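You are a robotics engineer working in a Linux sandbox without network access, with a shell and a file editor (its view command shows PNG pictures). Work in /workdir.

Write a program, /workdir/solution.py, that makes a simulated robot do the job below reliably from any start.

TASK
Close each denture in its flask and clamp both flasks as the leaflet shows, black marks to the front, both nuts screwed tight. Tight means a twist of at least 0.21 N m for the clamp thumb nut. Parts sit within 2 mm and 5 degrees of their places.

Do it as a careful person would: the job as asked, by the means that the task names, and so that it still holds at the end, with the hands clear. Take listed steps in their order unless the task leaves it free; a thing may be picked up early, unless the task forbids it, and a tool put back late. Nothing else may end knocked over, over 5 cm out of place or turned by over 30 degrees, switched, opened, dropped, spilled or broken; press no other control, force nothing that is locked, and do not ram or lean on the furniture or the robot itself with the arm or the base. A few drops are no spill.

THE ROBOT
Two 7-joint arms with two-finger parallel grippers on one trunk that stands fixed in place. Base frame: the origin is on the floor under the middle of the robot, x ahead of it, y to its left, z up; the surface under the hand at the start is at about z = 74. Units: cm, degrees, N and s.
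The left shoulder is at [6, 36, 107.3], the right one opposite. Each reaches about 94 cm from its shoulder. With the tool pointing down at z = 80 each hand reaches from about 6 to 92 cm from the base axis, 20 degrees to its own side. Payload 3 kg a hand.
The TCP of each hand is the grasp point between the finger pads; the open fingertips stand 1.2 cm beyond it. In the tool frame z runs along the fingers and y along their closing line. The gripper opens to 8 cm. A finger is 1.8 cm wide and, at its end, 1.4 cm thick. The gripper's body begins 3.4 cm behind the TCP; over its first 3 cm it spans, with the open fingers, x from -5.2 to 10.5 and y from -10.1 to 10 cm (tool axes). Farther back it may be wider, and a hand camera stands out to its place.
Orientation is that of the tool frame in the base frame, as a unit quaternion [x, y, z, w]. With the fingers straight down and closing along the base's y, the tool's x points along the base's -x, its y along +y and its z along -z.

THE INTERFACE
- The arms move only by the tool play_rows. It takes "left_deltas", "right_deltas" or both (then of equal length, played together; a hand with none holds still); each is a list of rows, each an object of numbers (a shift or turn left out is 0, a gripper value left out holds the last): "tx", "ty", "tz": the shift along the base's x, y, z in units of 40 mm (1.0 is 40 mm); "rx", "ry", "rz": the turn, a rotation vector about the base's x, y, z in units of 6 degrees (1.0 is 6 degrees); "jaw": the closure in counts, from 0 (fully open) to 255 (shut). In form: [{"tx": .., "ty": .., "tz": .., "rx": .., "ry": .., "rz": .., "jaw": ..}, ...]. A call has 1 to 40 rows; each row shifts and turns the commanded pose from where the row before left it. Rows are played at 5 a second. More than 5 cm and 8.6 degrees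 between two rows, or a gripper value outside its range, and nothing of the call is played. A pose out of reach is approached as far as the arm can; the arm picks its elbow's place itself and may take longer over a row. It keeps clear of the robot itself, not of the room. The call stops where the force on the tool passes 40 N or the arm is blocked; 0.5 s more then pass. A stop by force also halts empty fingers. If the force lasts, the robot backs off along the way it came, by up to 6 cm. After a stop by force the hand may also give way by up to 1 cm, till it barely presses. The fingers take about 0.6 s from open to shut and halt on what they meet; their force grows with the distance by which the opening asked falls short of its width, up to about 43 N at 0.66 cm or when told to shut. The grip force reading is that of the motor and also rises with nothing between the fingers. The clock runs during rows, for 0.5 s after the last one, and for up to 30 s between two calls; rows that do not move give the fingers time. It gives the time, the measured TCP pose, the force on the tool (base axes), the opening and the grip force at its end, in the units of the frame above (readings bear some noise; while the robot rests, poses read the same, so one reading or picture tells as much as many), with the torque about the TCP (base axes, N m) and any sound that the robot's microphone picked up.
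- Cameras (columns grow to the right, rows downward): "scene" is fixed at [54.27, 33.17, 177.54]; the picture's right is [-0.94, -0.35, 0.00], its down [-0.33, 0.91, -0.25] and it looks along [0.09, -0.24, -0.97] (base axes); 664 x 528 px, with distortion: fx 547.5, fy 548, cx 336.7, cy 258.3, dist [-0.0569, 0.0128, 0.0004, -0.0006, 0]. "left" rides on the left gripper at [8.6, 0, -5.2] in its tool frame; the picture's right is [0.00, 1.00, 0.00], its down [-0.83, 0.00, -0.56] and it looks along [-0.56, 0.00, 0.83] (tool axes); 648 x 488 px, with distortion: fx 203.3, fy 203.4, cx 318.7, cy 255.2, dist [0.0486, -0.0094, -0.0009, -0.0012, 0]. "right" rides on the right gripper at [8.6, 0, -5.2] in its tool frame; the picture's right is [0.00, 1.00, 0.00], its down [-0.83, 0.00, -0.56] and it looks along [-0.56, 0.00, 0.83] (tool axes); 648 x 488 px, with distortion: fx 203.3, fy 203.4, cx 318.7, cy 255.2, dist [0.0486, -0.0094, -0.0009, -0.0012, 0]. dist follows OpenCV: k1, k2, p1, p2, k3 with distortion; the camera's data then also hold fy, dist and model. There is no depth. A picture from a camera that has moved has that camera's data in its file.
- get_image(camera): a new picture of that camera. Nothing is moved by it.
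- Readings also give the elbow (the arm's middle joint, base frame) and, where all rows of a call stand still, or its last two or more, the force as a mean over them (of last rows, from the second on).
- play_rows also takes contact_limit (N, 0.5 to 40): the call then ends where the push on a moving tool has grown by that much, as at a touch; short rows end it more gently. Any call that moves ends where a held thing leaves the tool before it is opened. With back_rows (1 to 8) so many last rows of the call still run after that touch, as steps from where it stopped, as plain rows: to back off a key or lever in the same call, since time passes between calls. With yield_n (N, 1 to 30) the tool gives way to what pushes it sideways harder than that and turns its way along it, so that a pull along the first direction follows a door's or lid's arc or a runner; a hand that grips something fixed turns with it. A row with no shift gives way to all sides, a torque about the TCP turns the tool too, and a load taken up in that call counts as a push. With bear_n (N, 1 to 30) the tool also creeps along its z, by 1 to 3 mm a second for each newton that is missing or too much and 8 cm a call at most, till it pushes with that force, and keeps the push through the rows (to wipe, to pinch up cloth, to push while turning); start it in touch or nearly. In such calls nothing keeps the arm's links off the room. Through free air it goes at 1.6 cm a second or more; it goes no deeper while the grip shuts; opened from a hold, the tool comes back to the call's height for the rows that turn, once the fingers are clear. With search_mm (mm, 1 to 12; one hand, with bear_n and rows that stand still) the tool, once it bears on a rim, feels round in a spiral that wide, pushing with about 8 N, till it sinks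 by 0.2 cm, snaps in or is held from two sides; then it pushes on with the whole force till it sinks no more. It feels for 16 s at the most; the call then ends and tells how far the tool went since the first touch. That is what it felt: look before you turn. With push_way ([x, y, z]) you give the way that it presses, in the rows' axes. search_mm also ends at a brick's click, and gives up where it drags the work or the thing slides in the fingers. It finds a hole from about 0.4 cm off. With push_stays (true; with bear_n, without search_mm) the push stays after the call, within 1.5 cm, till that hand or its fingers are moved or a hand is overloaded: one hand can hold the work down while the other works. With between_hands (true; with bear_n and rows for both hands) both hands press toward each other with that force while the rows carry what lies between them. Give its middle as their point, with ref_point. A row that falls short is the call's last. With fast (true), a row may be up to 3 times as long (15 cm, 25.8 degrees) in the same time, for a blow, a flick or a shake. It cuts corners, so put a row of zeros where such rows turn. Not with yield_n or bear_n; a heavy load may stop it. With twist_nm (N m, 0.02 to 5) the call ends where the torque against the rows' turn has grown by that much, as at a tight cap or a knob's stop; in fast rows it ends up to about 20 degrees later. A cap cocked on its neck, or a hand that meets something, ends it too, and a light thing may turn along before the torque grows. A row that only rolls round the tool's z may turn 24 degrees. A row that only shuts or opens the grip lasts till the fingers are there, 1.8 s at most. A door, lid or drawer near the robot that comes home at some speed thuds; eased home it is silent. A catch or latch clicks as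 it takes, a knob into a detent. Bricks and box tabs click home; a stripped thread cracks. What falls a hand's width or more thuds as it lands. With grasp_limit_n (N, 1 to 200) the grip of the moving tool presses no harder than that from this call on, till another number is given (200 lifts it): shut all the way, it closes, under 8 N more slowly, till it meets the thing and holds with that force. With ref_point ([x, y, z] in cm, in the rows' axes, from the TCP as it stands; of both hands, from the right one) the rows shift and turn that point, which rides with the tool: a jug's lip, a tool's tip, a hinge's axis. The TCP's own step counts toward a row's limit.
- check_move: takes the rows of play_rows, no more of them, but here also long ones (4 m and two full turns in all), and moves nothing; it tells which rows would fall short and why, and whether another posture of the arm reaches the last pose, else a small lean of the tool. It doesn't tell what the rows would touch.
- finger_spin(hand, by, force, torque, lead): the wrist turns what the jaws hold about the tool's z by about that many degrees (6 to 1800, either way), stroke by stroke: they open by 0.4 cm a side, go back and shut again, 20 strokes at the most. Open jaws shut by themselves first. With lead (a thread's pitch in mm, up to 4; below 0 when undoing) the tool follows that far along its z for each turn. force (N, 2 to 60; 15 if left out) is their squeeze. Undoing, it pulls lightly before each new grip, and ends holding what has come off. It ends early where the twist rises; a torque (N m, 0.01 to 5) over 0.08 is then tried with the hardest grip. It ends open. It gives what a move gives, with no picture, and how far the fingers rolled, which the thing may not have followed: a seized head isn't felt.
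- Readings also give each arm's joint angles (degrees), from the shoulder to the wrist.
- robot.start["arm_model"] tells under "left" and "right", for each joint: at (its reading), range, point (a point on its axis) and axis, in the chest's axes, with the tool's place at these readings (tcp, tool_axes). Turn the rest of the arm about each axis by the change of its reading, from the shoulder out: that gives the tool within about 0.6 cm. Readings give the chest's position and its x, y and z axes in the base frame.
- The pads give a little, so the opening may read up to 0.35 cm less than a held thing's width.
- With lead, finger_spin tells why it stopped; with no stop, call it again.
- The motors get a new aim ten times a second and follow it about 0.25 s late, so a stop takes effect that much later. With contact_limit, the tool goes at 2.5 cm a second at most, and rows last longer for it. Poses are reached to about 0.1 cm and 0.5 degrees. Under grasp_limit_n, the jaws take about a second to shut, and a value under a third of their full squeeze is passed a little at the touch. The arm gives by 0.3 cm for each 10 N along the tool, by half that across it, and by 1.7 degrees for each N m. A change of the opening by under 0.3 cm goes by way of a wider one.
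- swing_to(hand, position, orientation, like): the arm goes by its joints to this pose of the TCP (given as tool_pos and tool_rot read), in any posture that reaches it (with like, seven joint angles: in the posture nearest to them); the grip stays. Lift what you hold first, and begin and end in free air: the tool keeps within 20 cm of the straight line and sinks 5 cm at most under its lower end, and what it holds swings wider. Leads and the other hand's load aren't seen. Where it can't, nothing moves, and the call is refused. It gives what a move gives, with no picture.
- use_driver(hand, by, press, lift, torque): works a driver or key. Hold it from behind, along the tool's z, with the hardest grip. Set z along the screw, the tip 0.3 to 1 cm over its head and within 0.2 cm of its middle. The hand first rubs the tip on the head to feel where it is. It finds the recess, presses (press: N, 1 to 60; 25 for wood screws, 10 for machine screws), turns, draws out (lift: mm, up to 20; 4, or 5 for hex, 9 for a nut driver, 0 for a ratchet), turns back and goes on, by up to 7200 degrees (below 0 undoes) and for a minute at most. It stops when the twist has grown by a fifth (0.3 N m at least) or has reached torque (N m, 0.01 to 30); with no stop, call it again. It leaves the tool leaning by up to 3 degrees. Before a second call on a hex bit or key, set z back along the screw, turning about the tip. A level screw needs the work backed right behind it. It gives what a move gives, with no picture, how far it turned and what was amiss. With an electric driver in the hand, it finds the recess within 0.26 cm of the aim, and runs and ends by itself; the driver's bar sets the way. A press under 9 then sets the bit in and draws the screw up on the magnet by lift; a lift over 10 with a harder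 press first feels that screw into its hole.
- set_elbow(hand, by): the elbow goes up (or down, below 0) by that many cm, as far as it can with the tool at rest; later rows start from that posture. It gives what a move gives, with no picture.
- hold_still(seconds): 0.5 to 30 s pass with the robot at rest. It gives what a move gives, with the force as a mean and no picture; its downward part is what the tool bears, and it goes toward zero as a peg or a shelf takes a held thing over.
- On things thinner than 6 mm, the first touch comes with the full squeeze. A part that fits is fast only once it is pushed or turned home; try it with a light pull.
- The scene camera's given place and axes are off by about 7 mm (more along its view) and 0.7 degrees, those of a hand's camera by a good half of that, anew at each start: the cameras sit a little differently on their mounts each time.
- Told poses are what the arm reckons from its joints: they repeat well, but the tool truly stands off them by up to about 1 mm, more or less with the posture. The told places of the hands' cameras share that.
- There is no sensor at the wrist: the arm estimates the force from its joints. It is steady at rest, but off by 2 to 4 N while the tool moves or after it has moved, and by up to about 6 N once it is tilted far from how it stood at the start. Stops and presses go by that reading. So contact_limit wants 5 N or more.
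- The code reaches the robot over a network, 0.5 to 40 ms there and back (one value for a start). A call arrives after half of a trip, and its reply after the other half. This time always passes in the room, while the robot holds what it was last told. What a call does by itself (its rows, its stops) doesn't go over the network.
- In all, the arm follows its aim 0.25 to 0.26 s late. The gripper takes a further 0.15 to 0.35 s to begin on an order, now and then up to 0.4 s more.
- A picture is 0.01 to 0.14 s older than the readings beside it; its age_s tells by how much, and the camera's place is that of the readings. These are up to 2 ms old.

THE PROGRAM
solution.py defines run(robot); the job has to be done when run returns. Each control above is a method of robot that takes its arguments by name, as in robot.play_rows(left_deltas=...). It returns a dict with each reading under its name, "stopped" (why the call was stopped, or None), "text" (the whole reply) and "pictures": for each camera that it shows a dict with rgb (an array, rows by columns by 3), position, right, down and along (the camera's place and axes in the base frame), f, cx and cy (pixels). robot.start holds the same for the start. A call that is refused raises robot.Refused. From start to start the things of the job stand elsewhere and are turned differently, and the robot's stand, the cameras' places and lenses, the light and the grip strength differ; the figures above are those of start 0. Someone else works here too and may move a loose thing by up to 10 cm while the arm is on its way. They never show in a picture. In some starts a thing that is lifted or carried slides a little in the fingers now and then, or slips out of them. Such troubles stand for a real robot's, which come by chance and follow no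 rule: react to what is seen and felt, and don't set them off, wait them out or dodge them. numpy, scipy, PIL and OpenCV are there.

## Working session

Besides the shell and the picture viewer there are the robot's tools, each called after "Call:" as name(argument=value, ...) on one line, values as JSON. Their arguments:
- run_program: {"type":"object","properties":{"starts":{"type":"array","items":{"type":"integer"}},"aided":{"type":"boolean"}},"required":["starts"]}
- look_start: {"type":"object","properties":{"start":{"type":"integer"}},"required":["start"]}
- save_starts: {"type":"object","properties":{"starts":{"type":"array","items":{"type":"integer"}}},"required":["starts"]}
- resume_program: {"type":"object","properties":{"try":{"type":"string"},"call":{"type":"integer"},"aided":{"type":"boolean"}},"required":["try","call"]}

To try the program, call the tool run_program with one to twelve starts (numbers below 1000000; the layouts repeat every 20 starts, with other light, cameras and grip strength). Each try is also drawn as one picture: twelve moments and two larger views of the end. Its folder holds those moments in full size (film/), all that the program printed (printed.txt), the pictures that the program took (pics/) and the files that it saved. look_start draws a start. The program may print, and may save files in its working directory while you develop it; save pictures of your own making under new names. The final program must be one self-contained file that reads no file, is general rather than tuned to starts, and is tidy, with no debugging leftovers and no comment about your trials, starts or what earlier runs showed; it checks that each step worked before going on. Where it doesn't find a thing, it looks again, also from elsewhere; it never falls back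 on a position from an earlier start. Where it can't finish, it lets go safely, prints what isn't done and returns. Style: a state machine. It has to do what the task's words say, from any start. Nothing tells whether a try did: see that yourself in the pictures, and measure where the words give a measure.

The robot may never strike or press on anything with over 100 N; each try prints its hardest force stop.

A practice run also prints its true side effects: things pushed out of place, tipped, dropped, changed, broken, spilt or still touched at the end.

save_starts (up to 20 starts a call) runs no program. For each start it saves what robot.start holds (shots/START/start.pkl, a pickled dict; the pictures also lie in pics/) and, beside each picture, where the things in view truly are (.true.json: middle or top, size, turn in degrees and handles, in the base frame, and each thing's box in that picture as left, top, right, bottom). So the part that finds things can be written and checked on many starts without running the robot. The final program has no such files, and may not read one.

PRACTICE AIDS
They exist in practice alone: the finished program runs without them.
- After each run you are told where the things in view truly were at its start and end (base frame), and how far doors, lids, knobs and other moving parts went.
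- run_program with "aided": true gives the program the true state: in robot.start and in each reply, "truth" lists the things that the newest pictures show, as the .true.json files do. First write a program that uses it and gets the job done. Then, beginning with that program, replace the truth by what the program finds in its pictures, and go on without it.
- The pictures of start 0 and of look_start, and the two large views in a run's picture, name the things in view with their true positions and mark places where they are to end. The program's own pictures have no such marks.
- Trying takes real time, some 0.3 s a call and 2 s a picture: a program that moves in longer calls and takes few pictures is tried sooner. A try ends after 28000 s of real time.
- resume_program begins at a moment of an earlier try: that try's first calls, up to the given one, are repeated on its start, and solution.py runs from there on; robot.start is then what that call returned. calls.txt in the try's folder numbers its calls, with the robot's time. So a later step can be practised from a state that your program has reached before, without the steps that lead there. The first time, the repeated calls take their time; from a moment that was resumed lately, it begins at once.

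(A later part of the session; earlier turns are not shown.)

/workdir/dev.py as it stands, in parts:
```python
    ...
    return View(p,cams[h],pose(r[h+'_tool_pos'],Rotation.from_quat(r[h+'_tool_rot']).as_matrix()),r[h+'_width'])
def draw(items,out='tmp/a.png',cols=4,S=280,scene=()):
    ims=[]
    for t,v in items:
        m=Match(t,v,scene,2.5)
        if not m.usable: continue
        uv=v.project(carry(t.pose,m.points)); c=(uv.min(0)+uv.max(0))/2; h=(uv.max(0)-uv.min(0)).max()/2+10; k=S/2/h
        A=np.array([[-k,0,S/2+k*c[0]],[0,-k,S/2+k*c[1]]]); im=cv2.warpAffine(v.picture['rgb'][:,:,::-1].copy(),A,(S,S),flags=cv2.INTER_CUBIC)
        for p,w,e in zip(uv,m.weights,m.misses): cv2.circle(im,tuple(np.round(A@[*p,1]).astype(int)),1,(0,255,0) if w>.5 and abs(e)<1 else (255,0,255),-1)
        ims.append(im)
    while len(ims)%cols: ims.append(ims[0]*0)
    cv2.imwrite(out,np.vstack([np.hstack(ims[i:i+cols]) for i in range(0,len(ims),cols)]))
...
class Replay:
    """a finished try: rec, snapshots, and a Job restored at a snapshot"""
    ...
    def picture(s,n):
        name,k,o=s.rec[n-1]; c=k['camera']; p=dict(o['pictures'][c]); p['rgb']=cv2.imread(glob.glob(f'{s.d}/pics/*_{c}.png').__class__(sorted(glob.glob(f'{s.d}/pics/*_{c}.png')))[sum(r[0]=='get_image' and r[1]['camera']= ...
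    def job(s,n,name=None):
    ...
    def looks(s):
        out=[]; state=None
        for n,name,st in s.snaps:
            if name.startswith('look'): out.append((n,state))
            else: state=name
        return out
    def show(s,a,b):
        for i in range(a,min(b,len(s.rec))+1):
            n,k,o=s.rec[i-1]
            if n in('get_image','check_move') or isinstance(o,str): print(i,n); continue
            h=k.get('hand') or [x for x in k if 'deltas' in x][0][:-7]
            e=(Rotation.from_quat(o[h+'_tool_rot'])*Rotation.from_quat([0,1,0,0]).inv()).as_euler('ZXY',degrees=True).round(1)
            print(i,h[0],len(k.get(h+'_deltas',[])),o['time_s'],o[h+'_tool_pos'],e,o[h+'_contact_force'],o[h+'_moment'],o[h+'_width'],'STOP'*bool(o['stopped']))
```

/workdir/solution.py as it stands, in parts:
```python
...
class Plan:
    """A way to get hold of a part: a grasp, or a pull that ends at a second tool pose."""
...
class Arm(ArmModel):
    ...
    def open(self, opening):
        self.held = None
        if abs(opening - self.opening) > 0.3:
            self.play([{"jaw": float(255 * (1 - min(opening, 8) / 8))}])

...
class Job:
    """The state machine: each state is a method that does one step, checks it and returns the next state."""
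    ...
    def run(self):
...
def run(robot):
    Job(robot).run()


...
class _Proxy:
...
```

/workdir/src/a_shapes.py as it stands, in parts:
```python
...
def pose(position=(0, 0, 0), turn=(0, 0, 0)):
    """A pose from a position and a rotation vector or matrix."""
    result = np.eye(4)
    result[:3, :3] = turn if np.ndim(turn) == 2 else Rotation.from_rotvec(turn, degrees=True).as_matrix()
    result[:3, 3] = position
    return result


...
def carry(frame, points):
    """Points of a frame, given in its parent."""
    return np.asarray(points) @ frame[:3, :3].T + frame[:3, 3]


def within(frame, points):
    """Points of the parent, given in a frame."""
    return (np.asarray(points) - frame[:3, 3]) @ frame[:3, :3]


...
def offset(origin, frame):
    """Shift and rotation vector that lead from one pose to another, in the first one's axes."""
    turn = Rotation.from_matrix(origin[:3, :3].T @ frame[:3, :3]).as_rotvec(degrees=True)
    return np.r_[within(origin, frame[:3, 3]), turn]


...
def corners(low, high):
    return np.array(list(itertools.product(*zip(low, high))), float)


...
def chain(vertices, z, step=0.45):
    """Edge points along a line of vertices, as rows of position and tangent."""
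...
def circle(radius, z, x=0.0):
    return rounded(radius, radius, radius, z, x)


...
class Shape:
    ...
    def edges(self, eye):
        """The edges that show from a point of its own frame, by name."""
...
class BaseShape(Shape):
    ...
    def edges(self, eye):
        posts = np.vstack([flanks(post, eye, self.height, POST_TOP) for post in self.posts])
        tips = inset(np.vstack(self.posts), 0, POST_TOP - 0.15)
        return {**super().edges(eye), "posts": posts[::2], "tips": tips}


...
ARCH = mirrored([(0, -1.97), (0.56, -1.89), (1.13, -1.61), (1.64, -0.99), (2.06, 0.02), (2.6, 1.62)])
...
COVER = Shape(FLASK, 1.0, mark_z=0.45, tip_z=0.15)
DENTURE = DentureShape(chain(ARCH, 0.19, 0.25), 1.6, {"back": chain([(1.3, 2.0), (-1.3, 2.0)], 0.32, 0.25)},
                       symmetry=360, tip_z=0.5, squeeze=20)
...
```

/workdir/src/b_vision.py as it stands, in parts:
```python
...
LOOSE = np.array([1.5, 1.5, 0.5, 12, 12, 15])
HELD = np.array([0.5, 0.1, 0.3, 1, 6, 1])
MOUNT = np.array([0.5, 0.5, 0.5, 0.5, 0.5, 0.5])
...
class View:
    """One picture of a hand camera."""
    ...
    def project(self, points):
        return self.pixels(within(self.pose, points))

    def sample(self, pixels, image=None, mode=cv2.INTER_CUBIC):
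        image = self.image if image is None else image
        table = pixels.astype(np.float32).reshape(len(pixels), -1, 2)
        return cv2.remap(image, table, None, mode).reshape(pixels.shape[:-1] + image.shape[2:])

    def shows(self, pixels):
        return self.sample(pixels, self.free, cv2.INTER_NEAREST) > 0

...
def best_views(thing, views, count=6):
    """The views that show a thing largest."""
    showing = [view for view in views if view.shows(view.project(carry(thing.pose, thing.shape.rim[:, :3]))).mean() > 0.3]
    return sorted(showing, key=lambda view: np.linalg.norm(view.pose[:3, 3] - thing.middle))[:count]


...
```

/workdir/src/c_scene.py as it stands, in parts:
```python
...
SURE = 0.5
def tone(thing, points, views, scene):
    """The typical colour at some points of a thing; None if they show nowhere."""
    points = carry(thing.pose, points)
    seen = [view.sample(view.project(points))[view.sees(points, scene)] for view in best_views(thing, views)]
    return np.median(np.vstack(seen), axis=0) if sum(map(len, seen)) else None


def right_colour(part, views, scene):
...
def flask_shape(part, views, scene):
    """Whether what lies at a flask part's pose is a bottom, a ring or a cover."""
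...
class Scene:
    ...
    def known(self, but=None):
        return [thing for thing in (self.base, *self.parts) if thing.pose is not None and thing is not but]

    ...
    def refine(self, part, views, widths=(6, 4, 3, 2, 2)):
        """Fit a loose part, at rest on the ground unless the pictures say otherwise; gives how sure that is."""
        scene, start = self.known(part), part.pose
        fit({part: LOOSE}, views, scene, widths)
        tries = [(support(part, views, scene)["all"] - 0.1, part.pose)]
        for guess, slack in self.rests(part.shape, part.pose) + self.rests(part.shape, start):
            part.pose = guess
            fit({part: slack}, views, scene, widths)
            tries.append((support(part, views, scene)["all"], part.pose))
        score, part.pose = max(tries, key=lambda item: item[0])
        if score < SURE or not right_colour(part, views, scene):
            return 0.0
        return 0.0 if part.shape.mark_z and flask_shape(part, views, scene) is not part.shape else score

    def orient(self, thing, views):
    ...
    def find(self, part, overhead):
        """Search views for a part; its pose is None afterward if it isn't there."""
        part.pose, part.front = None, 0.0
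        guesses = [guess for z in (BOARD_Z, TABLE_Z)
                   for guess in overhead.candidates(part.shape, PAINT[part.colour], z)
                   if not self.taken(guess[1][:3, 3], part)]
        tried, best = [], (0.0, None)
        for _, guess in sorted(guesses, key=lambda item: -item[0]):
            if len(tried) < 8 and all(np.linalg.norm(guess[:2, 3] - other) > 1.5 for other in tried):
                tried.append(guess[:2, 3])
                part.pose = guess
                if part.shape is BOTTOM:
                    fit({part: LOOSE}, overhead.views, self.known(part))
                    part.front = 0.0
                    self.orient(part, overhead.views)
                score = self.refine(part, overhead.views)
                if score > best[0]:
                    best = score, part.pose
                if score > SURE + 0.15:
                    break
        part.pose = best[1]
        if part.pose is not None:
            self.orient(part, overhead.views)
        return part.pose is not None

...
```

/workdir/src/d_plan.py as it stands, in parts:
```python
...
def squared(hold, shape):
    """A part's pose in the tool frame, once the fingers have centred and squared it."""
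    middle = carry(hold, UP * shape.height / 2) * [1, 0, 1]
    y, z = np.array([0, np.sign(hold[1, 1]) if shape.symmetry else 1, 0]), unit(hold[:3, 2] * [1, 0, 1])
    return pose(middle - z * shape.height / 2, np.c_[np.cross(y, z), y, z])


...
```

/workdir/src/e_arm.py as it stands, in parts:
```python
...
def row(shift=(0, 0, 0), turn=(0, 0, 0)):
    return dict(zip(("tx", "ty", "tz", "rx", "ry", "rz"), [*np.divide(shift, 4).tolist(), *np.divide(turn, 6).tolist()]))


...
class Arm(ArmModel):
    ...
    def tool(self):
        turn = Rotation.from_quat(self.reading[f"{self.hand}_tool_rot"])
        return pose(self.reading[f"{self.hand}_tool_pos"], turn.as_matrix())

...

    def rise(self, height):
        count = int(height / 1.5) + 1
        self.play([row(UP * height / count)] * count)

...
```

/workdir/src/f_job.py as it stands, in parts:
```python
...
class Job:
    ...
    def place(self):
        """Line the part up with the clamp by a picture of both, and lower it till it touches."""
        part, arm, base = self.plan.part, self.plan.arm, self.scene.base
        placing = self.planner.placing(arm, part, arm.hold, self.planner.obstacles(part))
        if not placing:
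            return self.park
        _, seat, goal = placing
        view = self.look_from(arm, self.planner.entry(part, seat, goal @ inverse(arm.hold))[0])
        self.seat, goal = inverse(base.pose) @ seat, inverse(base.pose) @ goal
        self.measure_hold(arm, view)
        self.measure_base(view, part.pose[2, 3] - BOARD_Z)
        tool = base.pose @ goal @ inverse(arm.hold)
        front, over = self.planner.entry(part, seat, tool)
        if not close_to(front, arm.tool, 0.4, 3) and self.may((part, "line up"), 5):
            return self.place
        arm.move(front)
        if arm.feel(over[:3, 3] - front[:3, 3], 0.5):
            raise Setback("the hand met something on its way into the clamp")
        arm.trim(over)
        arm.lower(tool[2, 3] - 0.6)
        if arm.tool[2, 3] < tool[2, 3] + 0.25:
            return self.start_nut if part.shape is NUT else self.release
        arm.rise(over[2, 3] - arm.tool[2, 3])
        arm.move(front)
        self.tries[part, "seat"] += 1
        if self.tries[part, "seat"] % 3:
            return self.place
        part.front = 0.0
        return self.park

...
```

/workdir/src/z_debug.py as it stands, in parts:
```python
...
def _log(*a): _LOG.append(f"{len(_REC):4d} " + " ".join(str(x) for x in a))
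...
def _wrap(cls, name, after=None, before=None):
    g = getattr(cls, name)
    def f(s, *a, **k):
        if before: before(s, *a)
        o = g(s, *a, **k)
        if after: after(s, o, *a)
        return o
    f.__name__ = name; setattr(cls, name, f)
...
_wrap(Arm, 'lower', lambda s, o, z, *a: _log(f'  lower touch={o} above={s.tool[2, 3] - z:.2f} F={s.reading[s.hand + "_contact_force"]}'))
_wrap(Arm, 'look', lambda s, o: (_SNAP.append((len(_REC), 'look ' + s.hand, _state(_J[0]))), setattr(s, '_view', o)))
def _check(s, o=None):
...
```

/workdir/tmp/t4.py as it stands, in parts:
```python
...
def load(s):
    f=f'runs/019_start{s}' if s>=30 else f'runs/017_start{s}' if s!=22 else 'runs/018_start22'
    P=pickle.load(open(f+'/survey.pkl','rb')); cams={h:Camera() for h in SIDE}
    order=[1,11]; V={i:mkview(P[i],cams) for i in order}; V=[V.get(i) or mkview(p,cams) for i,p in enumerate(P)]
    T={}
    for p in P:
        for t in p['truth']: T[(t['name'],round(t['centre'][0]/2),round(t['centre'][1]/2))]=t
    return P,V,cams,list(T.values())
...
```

```bash
cd /workdir && cat > tmp/a.py <<'E'
from dev import *
R=Replay('026_start2')
print(R.looks())
ims=[]
for n in (224,230,234,276,282,286):
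    try: j=R.job(n,'look')
    except IndexError: print('no',n); continue
    p=j.plan.part; v=j.view; arm=j.arm
    t=[t for t in v.picture['truth'] if t['name']=='pink denture'][0]
    print(n,t, arm.tool[:3,3], offset(pose(),arm.camera.pose))
    if arm.held:
        p.pose=arm.tool@squared(pose((0.1,0,1.7))@pose(turn=arm.hold[:3,:3]),p.shape)
    uv=v.project(p.middle); h=55 if arm.held else 40; S=600; k=S/2/h
    A=np.array([[-k,0,S/2+k*uv[0]],[0,-k,S/2+k*uv[1]]]); im=cv2.warpAffine(v.picture['rgb'][:,:,::-1].copy(),A,(S,S),flags=cv2.INTER_CUBIC)
    for nm,l in p.shape.edges(within(p.pose,v.pose[:3,3])).items():
        for q in v.project(carry(p.pose,l[:,:3])): cv2.circle(im,tuple(np.round(A@[*q,1]).astype(int)),2,(0,255,0) if v.shows(q[None])[0] else (255,0,0),-1)
    ims.append(im)
while len(ims)%3: ims.append(ims[0]*0)
cv2.imwrite('tmp/a.png',np.vstack([np.hstack(ims[i:i+3]) for i in range(0,len(ims),3)]))
E
./py tmp/a.py
```

```text
[(5, 'survey'), (8, 'survey'), (11, 'survey'), (14, 'survey'), (17, 'survey'), (20, 'survey'), (23, 'survey'), (28, 'survey'), (31, 'survey'), (34, 'survey'), (37, 'survey'), (40, 'survey'), (43, 'survey'), (46, 'survey'), (63, 'approach'), (73, 'grasp'), (80, 'park'), (87, 'return_base'), (93, 'approach'), (100, 'grasp'), (104, 'place'), (113, 'check'), (119, 'approach'), (125, 'grasp'), (129, 'place'), (141, 'place'), (150, 'place'), (167, 'park'), (174, 'approach'), (180, 'grasp'), (184, 'place'), (195, 'place'), (204, 'place'), (218, 'park'), (223, 'approach'), (230, 'grasp'), (234, 'place'), (243, 'place'), (252, 'place'), (271, 'park'), (276, 'approach'), (282, 'grasp'), (286, 'place'), (301, 'park')]
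no 224
230 {'name': 'pink denture', 'centre': [64.0, 11.6, 77.6], 'size': [5.2, 4.0, 1.6], 'yaw': -91.0, 'tilt': 0, 'foot_top_z': [76.8, 78.4]} [63.9  11.44 78.43] [ 0.06  0.14 -0.06  0.22 -0.38  0.28]
234 {'name': 'pink denture', 'centre': [68.3, -1.0, 80.9], 'size': [5.2, 4.0, 1.6], 'yaw': -90.0, 'tilt': 7, 'foot_top_z': [79.9, 82.0]} [68.16 -1.11 81.73] [ 0.06  0.14 -0.06  0.22 -0.38  0.28]
276 {'name': 'pink denture', 'centre': [64.1, 11.5, 75.6], 'size': [5.2, 4.0, 1.6], 'yaw': -91.0, 'tilt': 0, 'foot_top_z': [74.8, 76.4]} [63.86 11.26 81.04] [ 0.06  0.14 -0.06  0.22 -0.38  0.28]
282 {'name': 'pink denture', 'centre': [64.0, 11.5, 77.6], 'size': [5.2, 4.0, 1.6], 'yaw': -92.0, 'tilt': 1, 'foot_top_z': [76.7, 78.4]} [63.94 11.37 78.4 ] [ 0.06  0.14 -0.06  0.22 -0.38  0.28]
286 {'name': 'pink denture', 'centre': [68.4, -1.0, 80.8], 'size': [5.2, 4.0, 1.6], 'yaw': -91.0, 'tilt': 7, 'foot_top_z': [79.8, 81.9]} [68.24 -1.11 81.66] [ 0.06  0.14 -0.06  0.22 -0.38  0.28]
```

View /workdir/tmp/a.png

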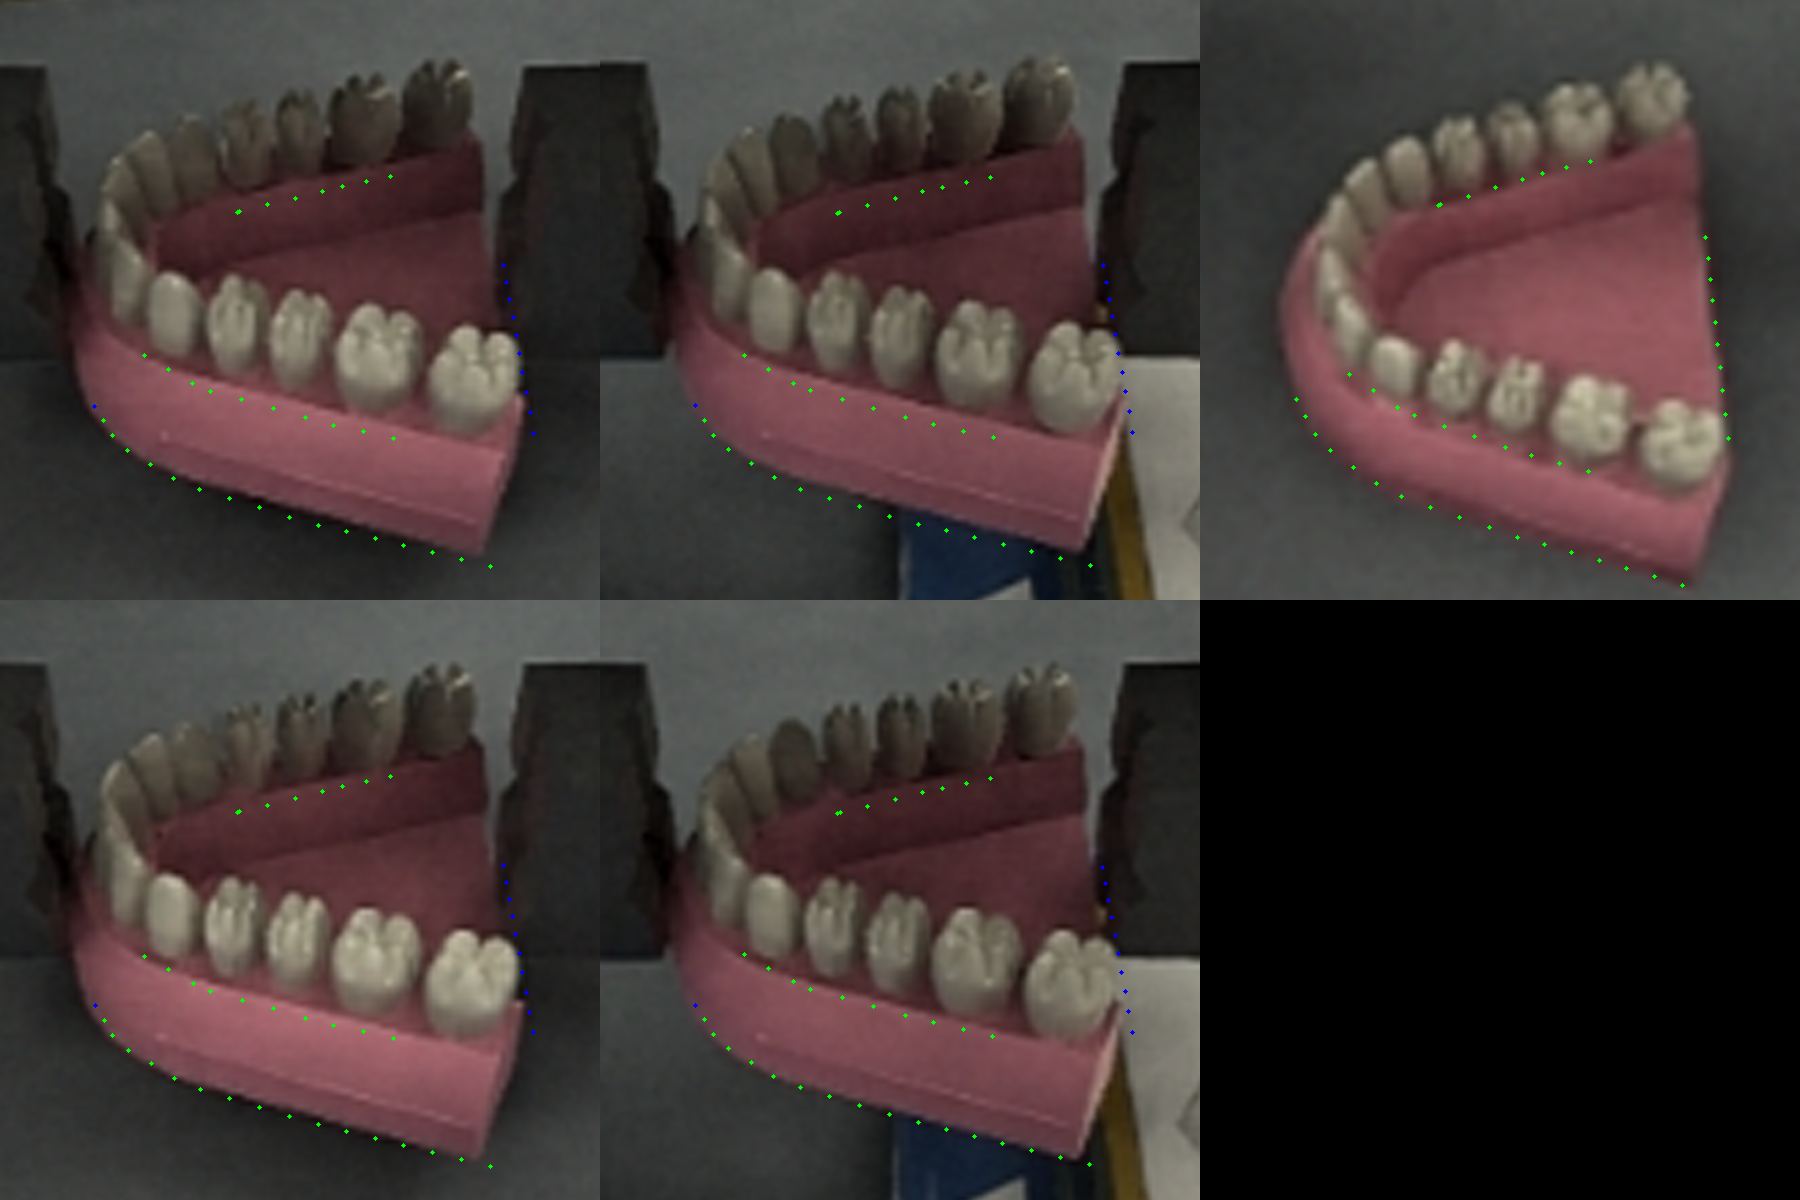

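```bash
cd /workdir && cat > tmp/a.py <<'E'
from tmp.ed import ed
ed('z',"""    try: job.run()
""","""    if _RESUME:
        name, st = _pk.loads(bytes.fromhex(_RESUME)); sc = job.scene; th = lambda i: None if i is None else sc.base if i < 0 else sc.parts[i]
        for t, v in zip((sc.board, sc.base, *sc.parts), st['things']): t.pose, t.placed, t.front = v
        for a, (cp, g, h, hold, r) in zip(job.arms, st['arms']): a.camera.pose, a.camera.grey, a.held, a.hold, a.reading = cp, g, th(h), hold, r
        if st['plan']: i, a, t, o, e, d = st['plan']; job.plan = Plan(0, th(i), job.arms[a], t, o, e, direct=d)
        job.seat = st['seat']
        job.survey = lambda: (delattr(job, 'survey'), getattr(job, name))[1]
    try: _MAIN(job)
""","def run(robot):\n","_RESUME = None; _MAIN = Job.run\ndef run(robot):\n",
"    job = Job(_Proxy(robot))","    if _RESUME: robot.start.update(_pk.loads(bytes.fromhex(_START)))\n    job = Job(_Proxy(robot))")
E
./py tmp/a.py
cat > resume <<'E'
#!/bin/bash
# resume RUN N [state] : debug build that starts from the snapshot after N calls
cd /workdir; ./build >/dev/null
./py - "$@" >> solution.py <<'P'
import sys,glob,pickle
d=sorted(glob.glob('/workdir/runs/'+sys.argv[1]))[-1]; n=int(sys.argv[2]); rec,snaps=pickle.load(open(d+'/rec.pkl','rb'))
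c=[x for x in snaps if x[0]==n]; want=sys.argv[3] if len(sys.argv)>3 else None
k,name,st=([x for x in c if x[1]==want] or c)[-1]
s=pickle.load(open('/workdir/shots/0/start.pkl','rb'))
for a in st['arms']: a[4].pop('truth',0); a[4].pop('text',0); a[4].pop('arm_model',0)
print(f"_RESUME = '{pickle.dumps((want or name,st)).hex()}'\n_START = '{pickle.dumps({'arm_model':s['arm_model']}).hex()}'")
print(d,k,want or name,file=sys.stderr)
P
E
chmod +x resume; sed -n 125,136p runs/026_start2/calls.txt | cut -c1-150; ./py -c "
from dev import *
R=Replay('026_start2'); R.show(126,140); print([(n,s) for n,s,_ in R.snaps if 120<n<145])"; cat tmp/cal.py
```

```text
125 205.1 s get_image
126 208.4 s play_rows
127 209.7 s play_rows
128 210.8 s play_rows
129 210.8 s get_image
130 211.6 s play_rows
131 214.3 s play_rows
132 215.0 s play_rows
133 215.7 s play_rows
134 216.4 s play_rows
135 217.1 s play_rows
136 220.2 s play_rows
126 l 13 208.4 [68.34, -1.29, 93.73] [-89.7   7.4  -0.3] [-1.6, 0.9, -2.1] [-0.16, -0.18, 0.05] 3.88 
127 l 4 209.7 [68.34, -1.46, 81.68] [-90.3   6.9  -0.1] [0.4, 1.4, 0.0] [-0.11, -0.11, 0.1] 3.88 
128 l 3 210.8 [68.34, -1.43, 81.68] [-90.2   6.8  -0.2] [0.8, 1.5, -0.6] [-0.24, 0.09, 0.09] 3.88 
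129 get_image
130 l 1 211.6 [68.45, -1.45, 81.7] [-90.1   6.9  -0.7] [1.0, 1.5, 0.5] [-0.29, 0.14, 0.06] 3.88 
131 l 11 214.3 [73.83, -1.45, 81.67] [-90.2   6.9  -0.6] [-1.9, -0.1, -0.4] [-0.06, -0.35, 0.09] 3.88 
132 l 1 215.0 [73.77, -1.37, 81.66] [-90.1   6.9  -0.6] [-1.4, -0.1, 0.0] [-0.07, -0.14, 0.04] 3.88 
133 l 1 215.7 [73.75, -1.38, 81.64] [-90.1   6.9  -0.6] [-1.1, -0.1, 0.1] [-0.11, -0.05, 0.02] 3.88 
134 l 1 216.4 [73.67, -1.49, 81.63] [-90.2   6.9  -0.6] [-1.4, 0.6, 0.2] [-0.16, -0.09, 0.12] 3.88 
135 l 1 217.1 [73.79, -1.44, 81.61] [-90.1   6.9  -0.6] [-1.8, -0.8, 0.0] [0.0, -0.25, 0.15] 3.88 
136 l 17 220.2 [73.87, -1.46, 80.24] [-90.1   6.9  -0.6] [0.2, -1.1, 1.8] [0.05, -0.03, 0.07] 3.88 STOP
137 l 1 220.9 [73.84, -1.43, 81.62] [-90.1   6.9  -0.6] [0.5, 0.0, -0.2] [-0.21, 0.02, 0.04] 3.88 
138 l 2 222.0 [68.28, -1.39, 81.68] [-90.1   7.   -0.5] [0.6, -0.2, 1.6] [-0.07, 0.0, 0.03] 3.88 
139 l 2 222.9 [68.36, -1.46, 81.67] [-90.1   7.1  -0.5] [0.4, 0.3, 1.1] [-0.06, -0.02, 0.09] 3.88 
140 l 3 224.0 [68.36, -1.45, 81.67] [-90.1   7.1  -0.5] [0.5, 0.2, 1.0] [0.0, -0.03, 0.09] 3.88 
[(125, 'look left'), (125, 'place'), (129, 'look left'), (138, 'place'), (141, 'look left')]
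from tmp.t5 import *
from collections import defaultdict
R=defaultdict(list); E=defaultdict(list)
def collect(p,V,known,count=6):
    nm=p.name.split()[-1]
    for m in matches(p,best_views(p,V,count),known,2.5):
        mis,J,_=m.linearised()
        named=p.shape.edges(within(p.pose,m.view.pose[:3,3])); rows=np.vstack(list(named.values()))
        for pt,n,e,j,w in zip(m.points,m.names,mis,J,m.weights):
            t=rows[np.argmin(np.linalg.norm(rows[:,:3]-pt,axis=1)),3:]
            if abs(t[2])>.5: out=unit(np.array([.34*np.sign(pt[0]),.94,0])) if n=='ends' else unit((pt-[np.sign(pt[0])*POST_X*(n=='posts'),0,0])*[1,1,0])
            else: out=np.cross(t,UP)
            key=str(n)
            if nm=='denture' and n=='rim': key+=str(np.digitize(abs(pt[0]),[.55,1.1,1.58,2,2.3]))
            if n=='gum': key+='far' if (within(p.pose,m.view.pose[:3,3])-pt)@out<0 else 'near'
            if n in('rim','tips','bore','insert') and nm in('spring','nut','base'): key+='far' if (within(p.pose,m.view.pose[:3,3])-pt)@out<0 else 'near'
            R[nm,key].append((j[:3]@out,j[2],e,w))
def report():
  for k,v in sorted(R.items()):
    v=np.array(v); w=v[:,3].copy(); x=np.zeros(2)
    for _ in range(8):
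        ww=w/(1+((v[:,:2]@x+v[:,2])/.6)**2); A=v[:,:2].T*ww; x=-np.linalg.solve(A@v[:,:2]+np.eye(2)*100,A@v[:,2])
    print(k,len(v),f'out {x[0]:+.3f} z {x[1]:+.3f} w {w.mean():.2f} mad {np.median(abs(v[:,:2]@x+v[:,2])[w>.5]):.2f}')
if __name__=='__main__':
  for s in [22,*range(30,40)]:
    P,_,_,T=load(s); sc,V=scene(s); ok=[]
    for p in sc.parts:
        t=min([t for t in T if t['name']==tname(p)],key=lambda t:np.linalg.norm(t['centre']-p.middle))
        if not t['tilt']: p.pose=level(*t['centre'][:2],t['foot_top_z'][0],t['yaw']); ok.append((p,p.pose))
    fit({sc.base:FLAT,**{p:FLAT for p,_ in ok},**{v.camera:MOUNT for v in V}},V,sc.known(),(4,3,2,2),10)
    for p,tp in ok: collect(p,V,sc.known()); E[p.name.split()[-1]].append(offset(tp,p.pose))
    collect(sc.base,V,sc.known(),20)
  report()
  for k,v in E.items(): print(k,np.mean(v,0),np.std(v,0))
```

```bash
cd /workdir && cat > solution.py <<'E'
def run(robot):
    def show(o): print(o['time_s'],o['left_tool_pos'],o['left_tool_rot'],o['left_contact_force'],o['left_width'],[l for l in o['text'].split('\n') if not l.startswith(('time_s','left','right','chest'))])
    def truth():
        o=robot.get_image(camera='left'); print([(t['name'],t['centre'],t['yaw'],t['tilt']) for t in o['truth'] if t['name'] in('pink denture','brass flask bottom','flask clamp base')])
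    show(robot.start); truth()
    show(robot.play_rows(left_deltas=[{}]*3,bear_n=8,search_mm=6,push_way=[0,0,-1])); truth()
    show(robot.play_rows(left_deltas=[{'jaw':90}])); truth()
    show(robot.play_rows(left_deltas=[{'tz':.3}]*3)); truth()
E
```

```text
(no output)
```

Call:
resume_program(try="026_start2", call=136, aided=true)

```text
start 2: the program ran to its end; ended at 232 s after 7 calls; force stops 0; side effects: none; picture: runs/027_start2/film.png
truly, at the start (base frame, cm): brass flask bottom middle [59.9, 15.4, 76.1], turned 70.0 degrees; pink denture middle [73.5, 26.0, 75.6], turned -90.0 degrees; brass flask ring middle [58.8, 25.7, 76.2], turned 12.0 degrees; brass flask cover middle [86.7, 21.7, 75.5], turned 166.0 degrees; silver flask bottom middle [56.4, -14.8, 76.1], turned -110.0 degrees; red denture middle [74.0, -29.8, 75.6], turned 158.0 degrees; silver flask ring middle [57.7, -30.8, 76.2], turned 82.0 degrees; silver flask cover middle [67.1, -18.7, 75.6], turned 108.0 degrees; blue press bar middle [59.3, 0.2, 75.3], turned 146.0 degrees; yellow clamp spring middle [78.8, -12.5, 75.9], turned -109.0 degrees; yellow clamp spring middle [85.0, -1.3, 75.9], turned -157.0 degrees; clamp thumb nut middle [82.0, -16.5, 75.6], turned -90.0 degrees; clamp thumb nut middle [82.8, -24.8, 75.6], turned 126.0 degrees; flask clamp base middle [74.0, -1.5, 83.0], turned -90.0 degrees; grey parts board middle [71.0, -1.5, 75.0], turned -90.0 degrees
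truly, at the end (base frame, cm): brass flask bottom middle [73.9, -1.3, 77.8], turned -90.0 degrees; pink denture middle [73.9, -1.3, 78.8], turned -90.0 degrees; brass flask ring middle [58.8, 25.7, 76.2], turned 12.0 degrees; brass flask cover middle [86.7, 21.7, 75.5], turned 167.0 degrees; silver flask bottom middle [56.4, -14.8, 76.1], turned -110.0 degrees; red denture middle [74.0, -29.8, 75.6], turned 158.0 degrees; silver flask ring middle [57.7, -30.8, 76.2], turned 82.0 degrees; silver flask cover middle [67.1, -18.7, 75.6], turned 108.0 degrees; blue press bar middle [59.3, 0.2, 75.3], turned 146.0 degrees; yellow clamp spring middle [78.8, -12.5, 75.9], turned -109.0 degrees; yellow clamp spring middle [76.1, -21.1, 75.9], turned -171.0 degrees; clamp thumb nut middle [82.0, -16.5, 75.6], turned -90.0 degrees; clamp thumb nut middle [82.8, -24.8, 75.6], turned 126.0 degrees; flask clamp base middle [74.0, -1.3, 83.0], turned -90.0 degrees; grey parts board middle [71.0, -1.5, 75.0], turned -90.0 degrees; flask clamp leaflet middle [104.9, -6.5, 87.3], turned -97.0 degrees
220.2 [73.86, -1.45, 80.25] [0.707, 0.705, 0.039, 0.046] [0.2, -1.1, 1.8] 3.88 ["stopped in row 13 (left hand): the force on the tool changed by as much as was asked; the commanded pose now lies on the row's line, as far along as the tool got"]
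[('brass flask bottom', [74.0, -1.3, 77.8], -90.0, 0), ('pink denture', [73.9, -1.6, 79.4], -90.0, 7), ('flask clamp base', [74.0, -1.3, 83.0], -90.0, 0)]
229.6 [73.71, -1.15, 80.01] [0.706, 0.705, 0.042, 0.044] [3.0, 0.1, 2.9] 3.88 ['the left tool went since the first touch: [-0.15, 0.28, -0.2]', 'stopped in row 3 (left hand): it sank and bears again, or is held from two sides; the commanded pose is now the measured one']
[('brass flask bottom', [73.9, -1.3, 77.8], -90.0, 0), ('pink denture', [73.8, -1.3, 79.2], -90.0, 7), ('flask clamp base', [74.0, -1.3, 83.0], -90.0, 0)]
230.7 [73.71, -1.16, 80.02] [0.707, 0.705, 0.041, 0.044] [1.0, 0.4, 3.1] 5.17 []
[('brass flask bottom', [73.9, -1.3, 77.8], -90.0, 0), ('pink denture', [73.9, -1.3, 78.8], -90.0, 0), ('flask clamp base', [74.0, -1.3, 83.0], -90.0, 0)]
231.8 [73.71, -1.17, 83.62] [0.706, 0.705, 0.041, 0.044] [0.7, -0.3, -0.6] 5.17 []
[('brass flask bottom', [73.9, -1.3, 77.8], -90.0, 0), ('pink denture', [73.9, -1.3, 78.8], -90.0, 0), ('flask clamp base', [74.0, -1.3, 83.0], -90.0, 0)]
```

```bash
cd /workdir && ./lg 026_start0 | head -20; cat > tmp/a.py <<'E'
from dev import *
R=Replay('026_start0')
L=R.looks(); n=[n for n,s in L if s=='approach'][0]
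j=R.job(n,'look'); sc=j.scene
views=[]
for k,s in L:
    if k<=n:
        jj=R.job(k,'look'); a=j.arms[jj.arms.index(jj.arm)]; views.append(View(R.picture(k),a.camera,jj.arm.tool,jj.arm.opening))
for p in sc.parts:
    if p.shape.mark_z:
        pts=carry(p.pose,corners((-3.9,-1.4,p.shape.height),(3.9,1.4,p.shape.height)))
        print(p.name,[tuple(np.median(v.sample(v.project(pts))*v.camera.grey,axis=0).astype(int).tolist()) for v in best_views(p,views,7)])
print([a.camera.grey for a in j.arms])
E
./py tmp/a.py
```

```text
 0 survey cpu1
 46 base s0.85 ERR [-0.02 -0.03 0.05] yaw -0.0 tilt 0.0/0
 48 CHOOSE brass cover [84.2 8.5 75.3] c66 left PULL[-2.6 4.6] yrp[120. -0. 50.] [-3.2 0.7 2.6] o0.0 [] f8.7 -> approach
 53 SETBACK the brass cover isn't where it was
 53 recover cpu24
 53 survey cpu24
 97 base s0.84 ERR [-0.02 -0.05 0.05] yaw 0.0 tilt 0.0/0
 99 CHOOSE brass cover [84.1 8.5 75.3] c66 left PULL[-2.6 4.6] yrp[120. -0. 50.] [-3.2 0.7 2.6] o0.0 [] f9.3 -> approach
 103 SETBACK the brass cover isn't where it was
 103 recover cpu42
 103 survey cpu42
 147 base s0.84 ERR [-0. -0.06 0.05] yaw -0.1 tilt 0.0/0
 149 CHOOSE brass cover [84.2 8.4 75.3] c66 left PULL[-2.6 4.6] yrp[120. 0. 50.] [-3.2 0.7 2.6] o0.0 [] f9.7 -> approach
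 153 SETBACK the brass cover isn't where it was
 153 recover cpu61
 153 survey cpu61
 197 base s0.84 ERR [-0.01 -0.08 0.05] yaw -0.1 tilt 0.0/0
 199 CHOOSE brass cover [84.1 8.4 75.3] c66 left PULL[-2.6 4.6] yrp[120. 0. 50.] [-3.2 0.7 2.6] o0.0 [] f10.0 -> approach
 203 SETBACK the brass cover isn't where it was
 203 finish cpu82
brass flask bottom [(241, 225, 175), (171, 131, 51), (128, 91, 33), (127, 92, 33), (97, 71, 39), (118, 84, 30), (60, 44, 16)]
brass flask ring [(128, 92, 36), (156, 112, 42), (124, 87, 31), (142, 105, 49), (113, 83, 39), (104, 74, 29), (131, 103, 62)]
brass flask cover [(189, 176, 143), (238, 226, 196), (200, 161, 77), (219, 175, 74), (149, 110, 44), (161, 117, 45), (179, 130, 53)]
silver flask bottom [(219, 211, 202), (73, 68, 64), (195, 184, 174), (231, 222, 214), (189, 179, 171), (178, 168, 162), (198, 188, 183)]
silver flask ring [(236, 227, 219), (190, 181, 171), (203, 194, 186), (202, 195, 188), (155, 147, 140), (147, 138, 134), (137, 129, 124)]
silver flask cover [(207, 202, 196), (221, 215, 208), (187, 178, 171), (216, 208, 200), (209, 200, 191), (168, 160, 156), (181, 170, 162)]
[array([108.39, 106.75, 104.1 ], dtype=float32), array([110.86, 109.24, 105.78], dtype=float32)]
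```

```bash
cd /workdir && cat > tmp/a.py <<'E'
from tmp.ed import ed
ed('c','''    """The typical colour at some points of a thing; None if they show nowhere."""''','''    """The typical colour at some points of a thing, glare aside; None if they show nowhere."""''',
"np.median(np.vstack(seen), axis=0) if","np.percentile(np.vstack(seen), 35, axis=0) if",
'''        if score < SURE or not right_colour(part, views, scene):
            return 0.0
        return 0.0 if part.shape.mark_z and flask_shape(part, views, scene) is not part.shape else score
''','''        return score if score > SURE else 0.0

    def recognise(self, part, views):
        """Whether what lies at a part's pose has its colour and, among flask parts, its build."""
        scene = self.known(part)
        return right_colour(part, views, scene) and (not part.shape.mark_z or flask_shape(part, views, scene) is part.shape)
''',"if score > best[0]:\n                    best = score, part.pose\n                if score > SURE + 0.15:","if score > best[0] and self.recognise(part, overhead.views):\n                    best = score, part.pose\n                if best[0] > SURE + 0.15:")
ed('a',"chain(ARCH, 0.19, 0.25)","chain(ARCH, 0.08, 0.25)")
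ed('e','''    def rise(self''','''    def search(self):
        """Bear down lightly and feel round till the held part sinks."""
        self.reading = self.robot.play_rows(**{f"{self.hand}_deltas": [row()] * 3}, bear_n=8, search_mm=5, push_way=[0, 0, -1])

    def rise(self''')
ed('f','''        if arm.tool[2, 3] < tool[2, 3] + 0.25:
''','''        if arm.tool[2, 3] > tool[2, 3] + 0.25:
            arm.search()
        if arm.tool[2, 3] < tool[2, 3] + 0.25:
''')
ed('z',"_wrap(Arm, 'look'","_wrap(Arm, 'search', lambda s, o: _log('  SEARCH', s.reading['stopped']))\n_wrap(Arm, 'look'")
ed('b',"HELD = np.array([0.5, 0.1, 0.3, 1, 6, 1])","HELD = np.array([0.5, 0.15, 0.12, 1, 4, 1])")
E
./py tmp/a.py; EXTRA="MOST_SETBACKS=2; MOST_MOVES=5" ./build
```

```text
1593 solution.py
```

Call:
run_program(starts=[2,0,3,4], aided=true)

```text
start 2: the program ran to its end; ended at 1362 s after 703 calls; force stops 0; side effects: none; picture: runs/028_start2/film.png
truly, at the start (base frame, cm): brass flask bottom middle [59.9, 15.4, 76.1], turned 70.0 degrees; pink denture middle [73.5, 26.0, 75.6], turned -90.0 degrees; brass flask ring middle [58.8, 25.7, 76.2], turned 12.0 degrees; brass flask cover middle [86.7, 21.7, 75.5], turned 166.0 degrees; silver flask bottom middle [56.4, -14.8, 76.1], turned -110.0 degrees; red denture middle [74.0, -29.8, 75.6], turned 158.0 degrees; silver flask ring middle [57.7, -30.8, 76.2], turned 82.0 degrees; silver flask cover middle [67.1, -18.7, 75.6], turned 108.0 degrees; blue press bar middle [59.3, 0.2, 75.3], turned 146.0 degrees; yellow clamp spring middle [78.8, -12.5, 75.9], turned -109.0 degrees; yellow clamp spring middle [85.0, -1.3, 75.9], turned -157.0 degrees; clamp thumb nut middle [82.0, -16.5, 75.6], turned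 -90.0 degrees; clamp thumb nut middle [82.8, -24.8, 75.6], turned 126.0 degrees; flask clamp base middle [74.0, -1.5, 83.0], turned -90.0 degrees; grey parts board middle [71.0, -1.5, 75.0], turned -90.0 degrees
truly, at the end (base frame, cm): brass flask bottom middle [74.0, -1.5, 77.8], turned -90.0 degrees; brass flask ring middle [74.0, -1.4, 79.9], turned -90.0 degrees; brass flask cover middle [74.0, -1.4, 81.5], turned -90.0 degrees; silver flask bottom middle [74.0, -1.4, 83.0], turned -90.0 degrees; silver flask ring middle [74.0, -1.5, 85.1], turned -90.0 degrees; silver flask cover middle [74.1, -1.5, 86.7], turned -90.0 degrees; blue press bar middle [74.1, -1.6, 87.4], turned 90.0 degrees; yellow clamp spring middle [74.0, 4.7, 89.0], turned -142.0 degrees; yellow clamp spring middle [74.1, -7.8, 89.0], turned -175.0 degrees; clamp thumb nut middle [74.0, 4.7, 90.9], turned -30.0 degrees; clamp thumb nut middle [74.1, -7.7, 90.9], turned 50.0 degrees; teal t-shirt middle [68.6, -55.0, 78.5], its own corners (two of the hem, then the upper outer ends) [[73.0, -41.4, 74.6], [70.4, -55.0, 74.5], [60.9, -46.4, 74.7], [76.5, -48.0, 74.5]], the middle of its top edge [67.7, -69.0, 75.3], 13% lying open; folded teal t-shirt middle [75.2, 50.2, 76.9], turned -89.0 degrees; folded teal t-shirt middle [75.7, 50.7, 74.9], turned -91.0 degrees
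Setback: the pink denture isn't where it was
Setback: row 1 steps farther than a row can; nothing moved
Both flasks are closed and clamped.

start 0: the program ran to its end; ended at 381 s after 255 calls; force stops 0; side effects: none; picture: runs/028_start0/film.png
truly, at the start (base frame, cm): brass flask bottom middle [58.7, 28.4, 76.1], turned 161.0 degrees; pink denture middle [73.5, 31.0, 75.6], turned -90.0 degrees; brass flask ring middle [85.4, 32.7, 76.2], turned -175.0 degrees; brass flask cover middle [84.2, 8.5, 75.6], turned -108.0 degrees; silver flask bottom middle [60.5, -10.8, 76.1], turned -93.0 degrees; red denture middle [72.2, -24.7, 75.6], turned -136.0 degrees; silver flask ring middle [56.4, -26.4, 76.2], turned -62.0 degrees; silver flask cover middle [69.8, -10.7, 75.6], turned 100.0 degrees; blue press bar middle [60.1, 5.0, 75.3], turned -37.0 degrees; yellow clamp spring middle [53.2, 19.0, 75.1], turned 129.0 degrees; yellow clamp spring middle [74.3, 25.6, 75.9], turned -111.0 degrees; clamp thumb nut middle [81.9, -13.5, 75.6], turned -172.0 degrees; clamp thumb nut middle [82.0, -18.5, 75.6], turned -90.0 degrees; grey parts board middle [71.0, 3.5, 75.0], turned -90.0 degrees; flask clamp base middle [74.0, 3.5, 83.0], turned -90.0 degrees; teal t-shirt middle [68.6, -50.0, 78.5], its own corners (two of the hem, then the upper outer ends) [[73.0, -36.4, 74.6], [70.4, -50.0, 74.5], [60.9, -41.4, 74.7], [76.5, -43.0, 74.5]], the middle of its top edge [67.7, -64.0, 75.3], 13% lying open
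truly, at the end (base frame, cm): brass flask bottom middle [74.0, 3.4, 77.8], turned -90.0 degrees; pink denture middle [74.0, 3.5, 78.8], turned -90.0 degrees; brass flask ring middle [73.9, 3.4, 79.9], turned -90.0 degrees; brass flask cover middle [74.1, 17.8, 75.6], turned -121.0 degrees; silver flask bottom middle [60.5, -10.8, 76.1], turned -93.0 degrees; red denture middle [72.2, -24.7, 75.6], turned -136.0 degrees; silver flask ring middle [56.4, -26.4, 76.2], turned -62.0 degrees; silver flask cover middle [69.8, -10.7, 75.6], turned 100.0 degrees; blue press bar middle [60.1, 5.0, 75.3], turned -37.0 degrees; yellow clamp spring middle [53.2, 19.0, 75.1], turned 129.0 degrees; yellow clamp spring middle [74.3, 25.6, 75.9], turned -111.0 degrees; clamp thumb nut middle [81.9, -13.5, 75.6], turned -172.0 degrees; clamp thumb nut middle [82.0, -18.5, 75.6], turned -90.0 degrees; teal t-shirt middle [68.6, -50.0, 78.5], its own corners (two of the hem, then the upper outer ends) [[73.0, -36.4, 74.6], [70.4, -50.0, 74.5], [60.9, -41.4, 74.7], [76.5, -43.0, 74.5]], the middle of its top edge [67.7, -64.0, 75.3], 13% lying open; folded teal t-shirt middle [75.2, 55.2, 76.9], turned -89.0 degrees; folded teal t-shirt middle [75.7, 55.7, 74.9], turned -91.0 degrees
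Setback: the brass flask cover isn't to be seen after the pull
Not done: not in the clamp are brass flask cover, silver flask bottom, red denture, silver flask ring, silver flask cover, blue press bar, yellow spring, yellow spring, black nut, black nut
Not done: the nuts aren't both tight.

start 3: the program ran to its end; ended at 449 s after 253 calls; force stops 0; side effects: none; picture: runs/028_start3/film.png
truly, at the start (base frame, cm): brass flask bottom middle [62.9, -6.9, 76.1], turned 91.0 degrees; pink denture middle [73.3, 33.1, 75.6], turned -145.0 degrees; brass flask ring middle [62.9, 8.4, 76.2], turned -11.0 degrees; brass flask cover middle [68.3, 19.5, 75.6], turned -4.0 degrees; silver flask bottom middle [59.9, -24.5, 76.1], turned -37.0 degrees; red denture middle [73.5, -24.0, 75.6], turned -90.0 degrees; silver flask ring middle [85.1, -25.5, 76.2], turned -167.0 degrees; silver flask cover middle [73.6, -10.9, 75.6], turned -157.0 degrees; blue press bar middle [85.5, 12.9, 75.3], turned 65.0 degrees; yellow clamp spring middle [83.3, -3.3, 75.9], turned -136.0 degrees; yellow clamp spring middle [53.9, 15.2, 75.1], turned -136.0 degrees; clamp thumb nut middle [83.5, -11.5, 75.6], turned -33.0 degrees; clamp thumb nut middle [82.0, -18.5, 75.6], turned -90.0 degrees; flask clamp base middle [74.0, 3.5, 83.0], turned -90.0 degrees; teal t-shirt middle [68.6, -50.0, 78.5], its own corners (two of the hem, then the upper outer ends) [[73.0, -36.4, 74.6], [70.4, -50.0, 74.5], [60.9, -41.4, 74.7], [76.5, -43.0, 74.5]], the middle of its top edge [67.7, -64.0, 75.3], 13% lying open; grey parts board middle [71.0, 3.5, 75.0], turned -90.0 degrees
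truly, at the end (base frame, cm): brass flask bottom middle [62.9, -6.9, 76.1], turned 91.0 degrees; pink denture middle [73.3, 33.1, 75.6], turned -145.0 degrees; brass flask ring middle [62.9, 8.4, 76.2], turned -11.0 degrees; brass flask cover middle [68.3, 19.5, 75.6], turned -4.0 degrees; silver flask bottom middle [59.9, -24.5, 76.1], turned -37.0 degrees; red denture middle [73.5, -24.0, 75.6], turned -90.0 degrees; silver flask ring middle [85.1, -25.5, 76.2], turned -167.0 degrees; silver flask cover middle [73.6, -10.9, 75.6], turned -157.0 degrees; blue press bar middle [85.5, 12.9, 75.3], turned 65.0 degrees; yellow clamp spring middle [83.3, -3.3, 75.9], turned -136.0 degrees; yellow clamp spring middle [53.9, 15.2, 75.1], turned -136.0 degrees; clamp thumb nut middle [83.5, -11.5, 75.6], turned -33.0 degrees; clamp thumb nut middle [82.0, -18.5, 75.6], turned -90.0 degrees; teal t-shirt middle [68.6, -50.3, 78.5], its own corners (two of the hem, then the upper outer ends) [[72.9, -36.6, 74.6], [70.5, -50.3, 74.5], [60.8, -41.8, 74.7], [76.4, -43.3, 74.5]], the middle of its top edge [67.8, -64.3, 75.3], 13% lying open; flask clamp base middle [67.9, -26.0, 83.7], turned -94.0 degrees; folded teal t-shirt middle [75.2, 55.2, 76.9], turned -89.0 degrees
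Setback: the left arm stopped: stopped in row 1 (right hand): the held thing left the tool; the commanded pose is now the measured one
Setback: the clamp base isn't where it was
Not found: red denture
Not found: red denture
Not found: red denture
Not found: red denture
Not done: not in the clamp are brass flask bottom, pink denture, brass flask ring, brass flask cover, silver flask bottom, red denture, silver flask ring, silver flask cover, blue press bar, yellow spring, yellow spring, black nut, black nut
Not done: the nuts aren't both tight.

start 4: the program ran to its end; ended at 157 s after 85 calls; force stops 0; side effects: none; picture: runs/028_start4/film.png
truly, at the start (base frame, cm): brass flask bottom middle [55.3, 32.5, 76.0], turned -98.0 degrees; pink denture middle [73.5, 36.0, 75.6], turned -90.0 degrees; brass flask ring middle [70.6, 27.1, 76.2], turned 22.0 degrees; brass flask cover middle [86.1, 12.8, 75.6], turned -174.0 degrees; silver flask bottom middle [56.8, -7.9, 76.1], turned 17.0 degrees; red denture middle [74.7, -21.0, 75.6], turned -40.0 degrees; silver flask ring middle [65.2, -19.4, 76.2], turned 54.0 degrees; silver flask cover middle [73.5, -8.0, 75.6], turned -90.0 degrees; blue press bar middle [58.5, 6.2, 75.3], turned 28.0 degrees; yellow clamp spring middle [56.3, 18.4, 75.9], turned 119.0 degrees; yellow clamp spring middle [62.5, 19.4, 75.9], turned -84.0 degrees; clamp thumb nut middle [82.9, -3.6, 75.6], turned 120.0 degrees; clamp thumb nut middle [84.0, -18.2, 75.6], turned 167.0 degrees; grey parts board middle [71.0, 8.5, 75.0], turned -90.0 degrees; flask clamp base middle [74.0, 8.5, 83.0], turned -90.0 degrees
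truly, at the end (base frame, cm): brass flask bottom middle [55.3, 32.5, 76.0], turned -98.0 degrees; pink denture middle [73.5, 36.0, 75.6], turned -90.0 degrees; brass flask ring middle [70.6, 27.1, 76.2], turned 22.0 degrees; brass flask cover middle [69.5, 38.8, 76.5], turned -174.0 degrees; silver flask bottom middle [56.8, -7.9, 76.1], turned 17.0 degrees; red denture middle [74.7, -21.0, 75.6], turned -40.0 degrees; silver flask ring middle [65.2, -19.4, 76.2], turned 54.0 degrees; silver flask cover middle [73.5, -8.0, 75.6], turned -90.0 degrees; blue press bar middle [58.5, 6.2, 75.3], turned 28.0 degrees; yellow clamp spring middle [56.3, 18.4, 75.9], turned 119.0 degrees; yellow clamp spring middle [62.5, 19.4, 75.9], turned -84.0 degrees; clamp thumb nut middle [82.9, -3.6, 75.6], turned 120.0 degrees; clamp thumb nut middle [84.0, -18.2, 75.6], turned 167.0 degrees; flask clamp base middle [73.3, 5.5, 83.0], turned -89.0 degrees; grey parts board middle [71.0, 8.5, 75.0], turned -90.0 degrees; flask clamp leaflet middle [106.6, 4.3, 87.3], turned -102.0 degrees
Setback: the clamp base isn't where it was
Not done: not in the clamp are brass flask bottom, pink denture, brass flask ring, brass flask cover, silver flask bottom, red denture, silver flask ring, silver flask cover, blue press bar, yellow spring, yellow spring, black nut, black nut
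Not done: the nuts aren't both tight.
```

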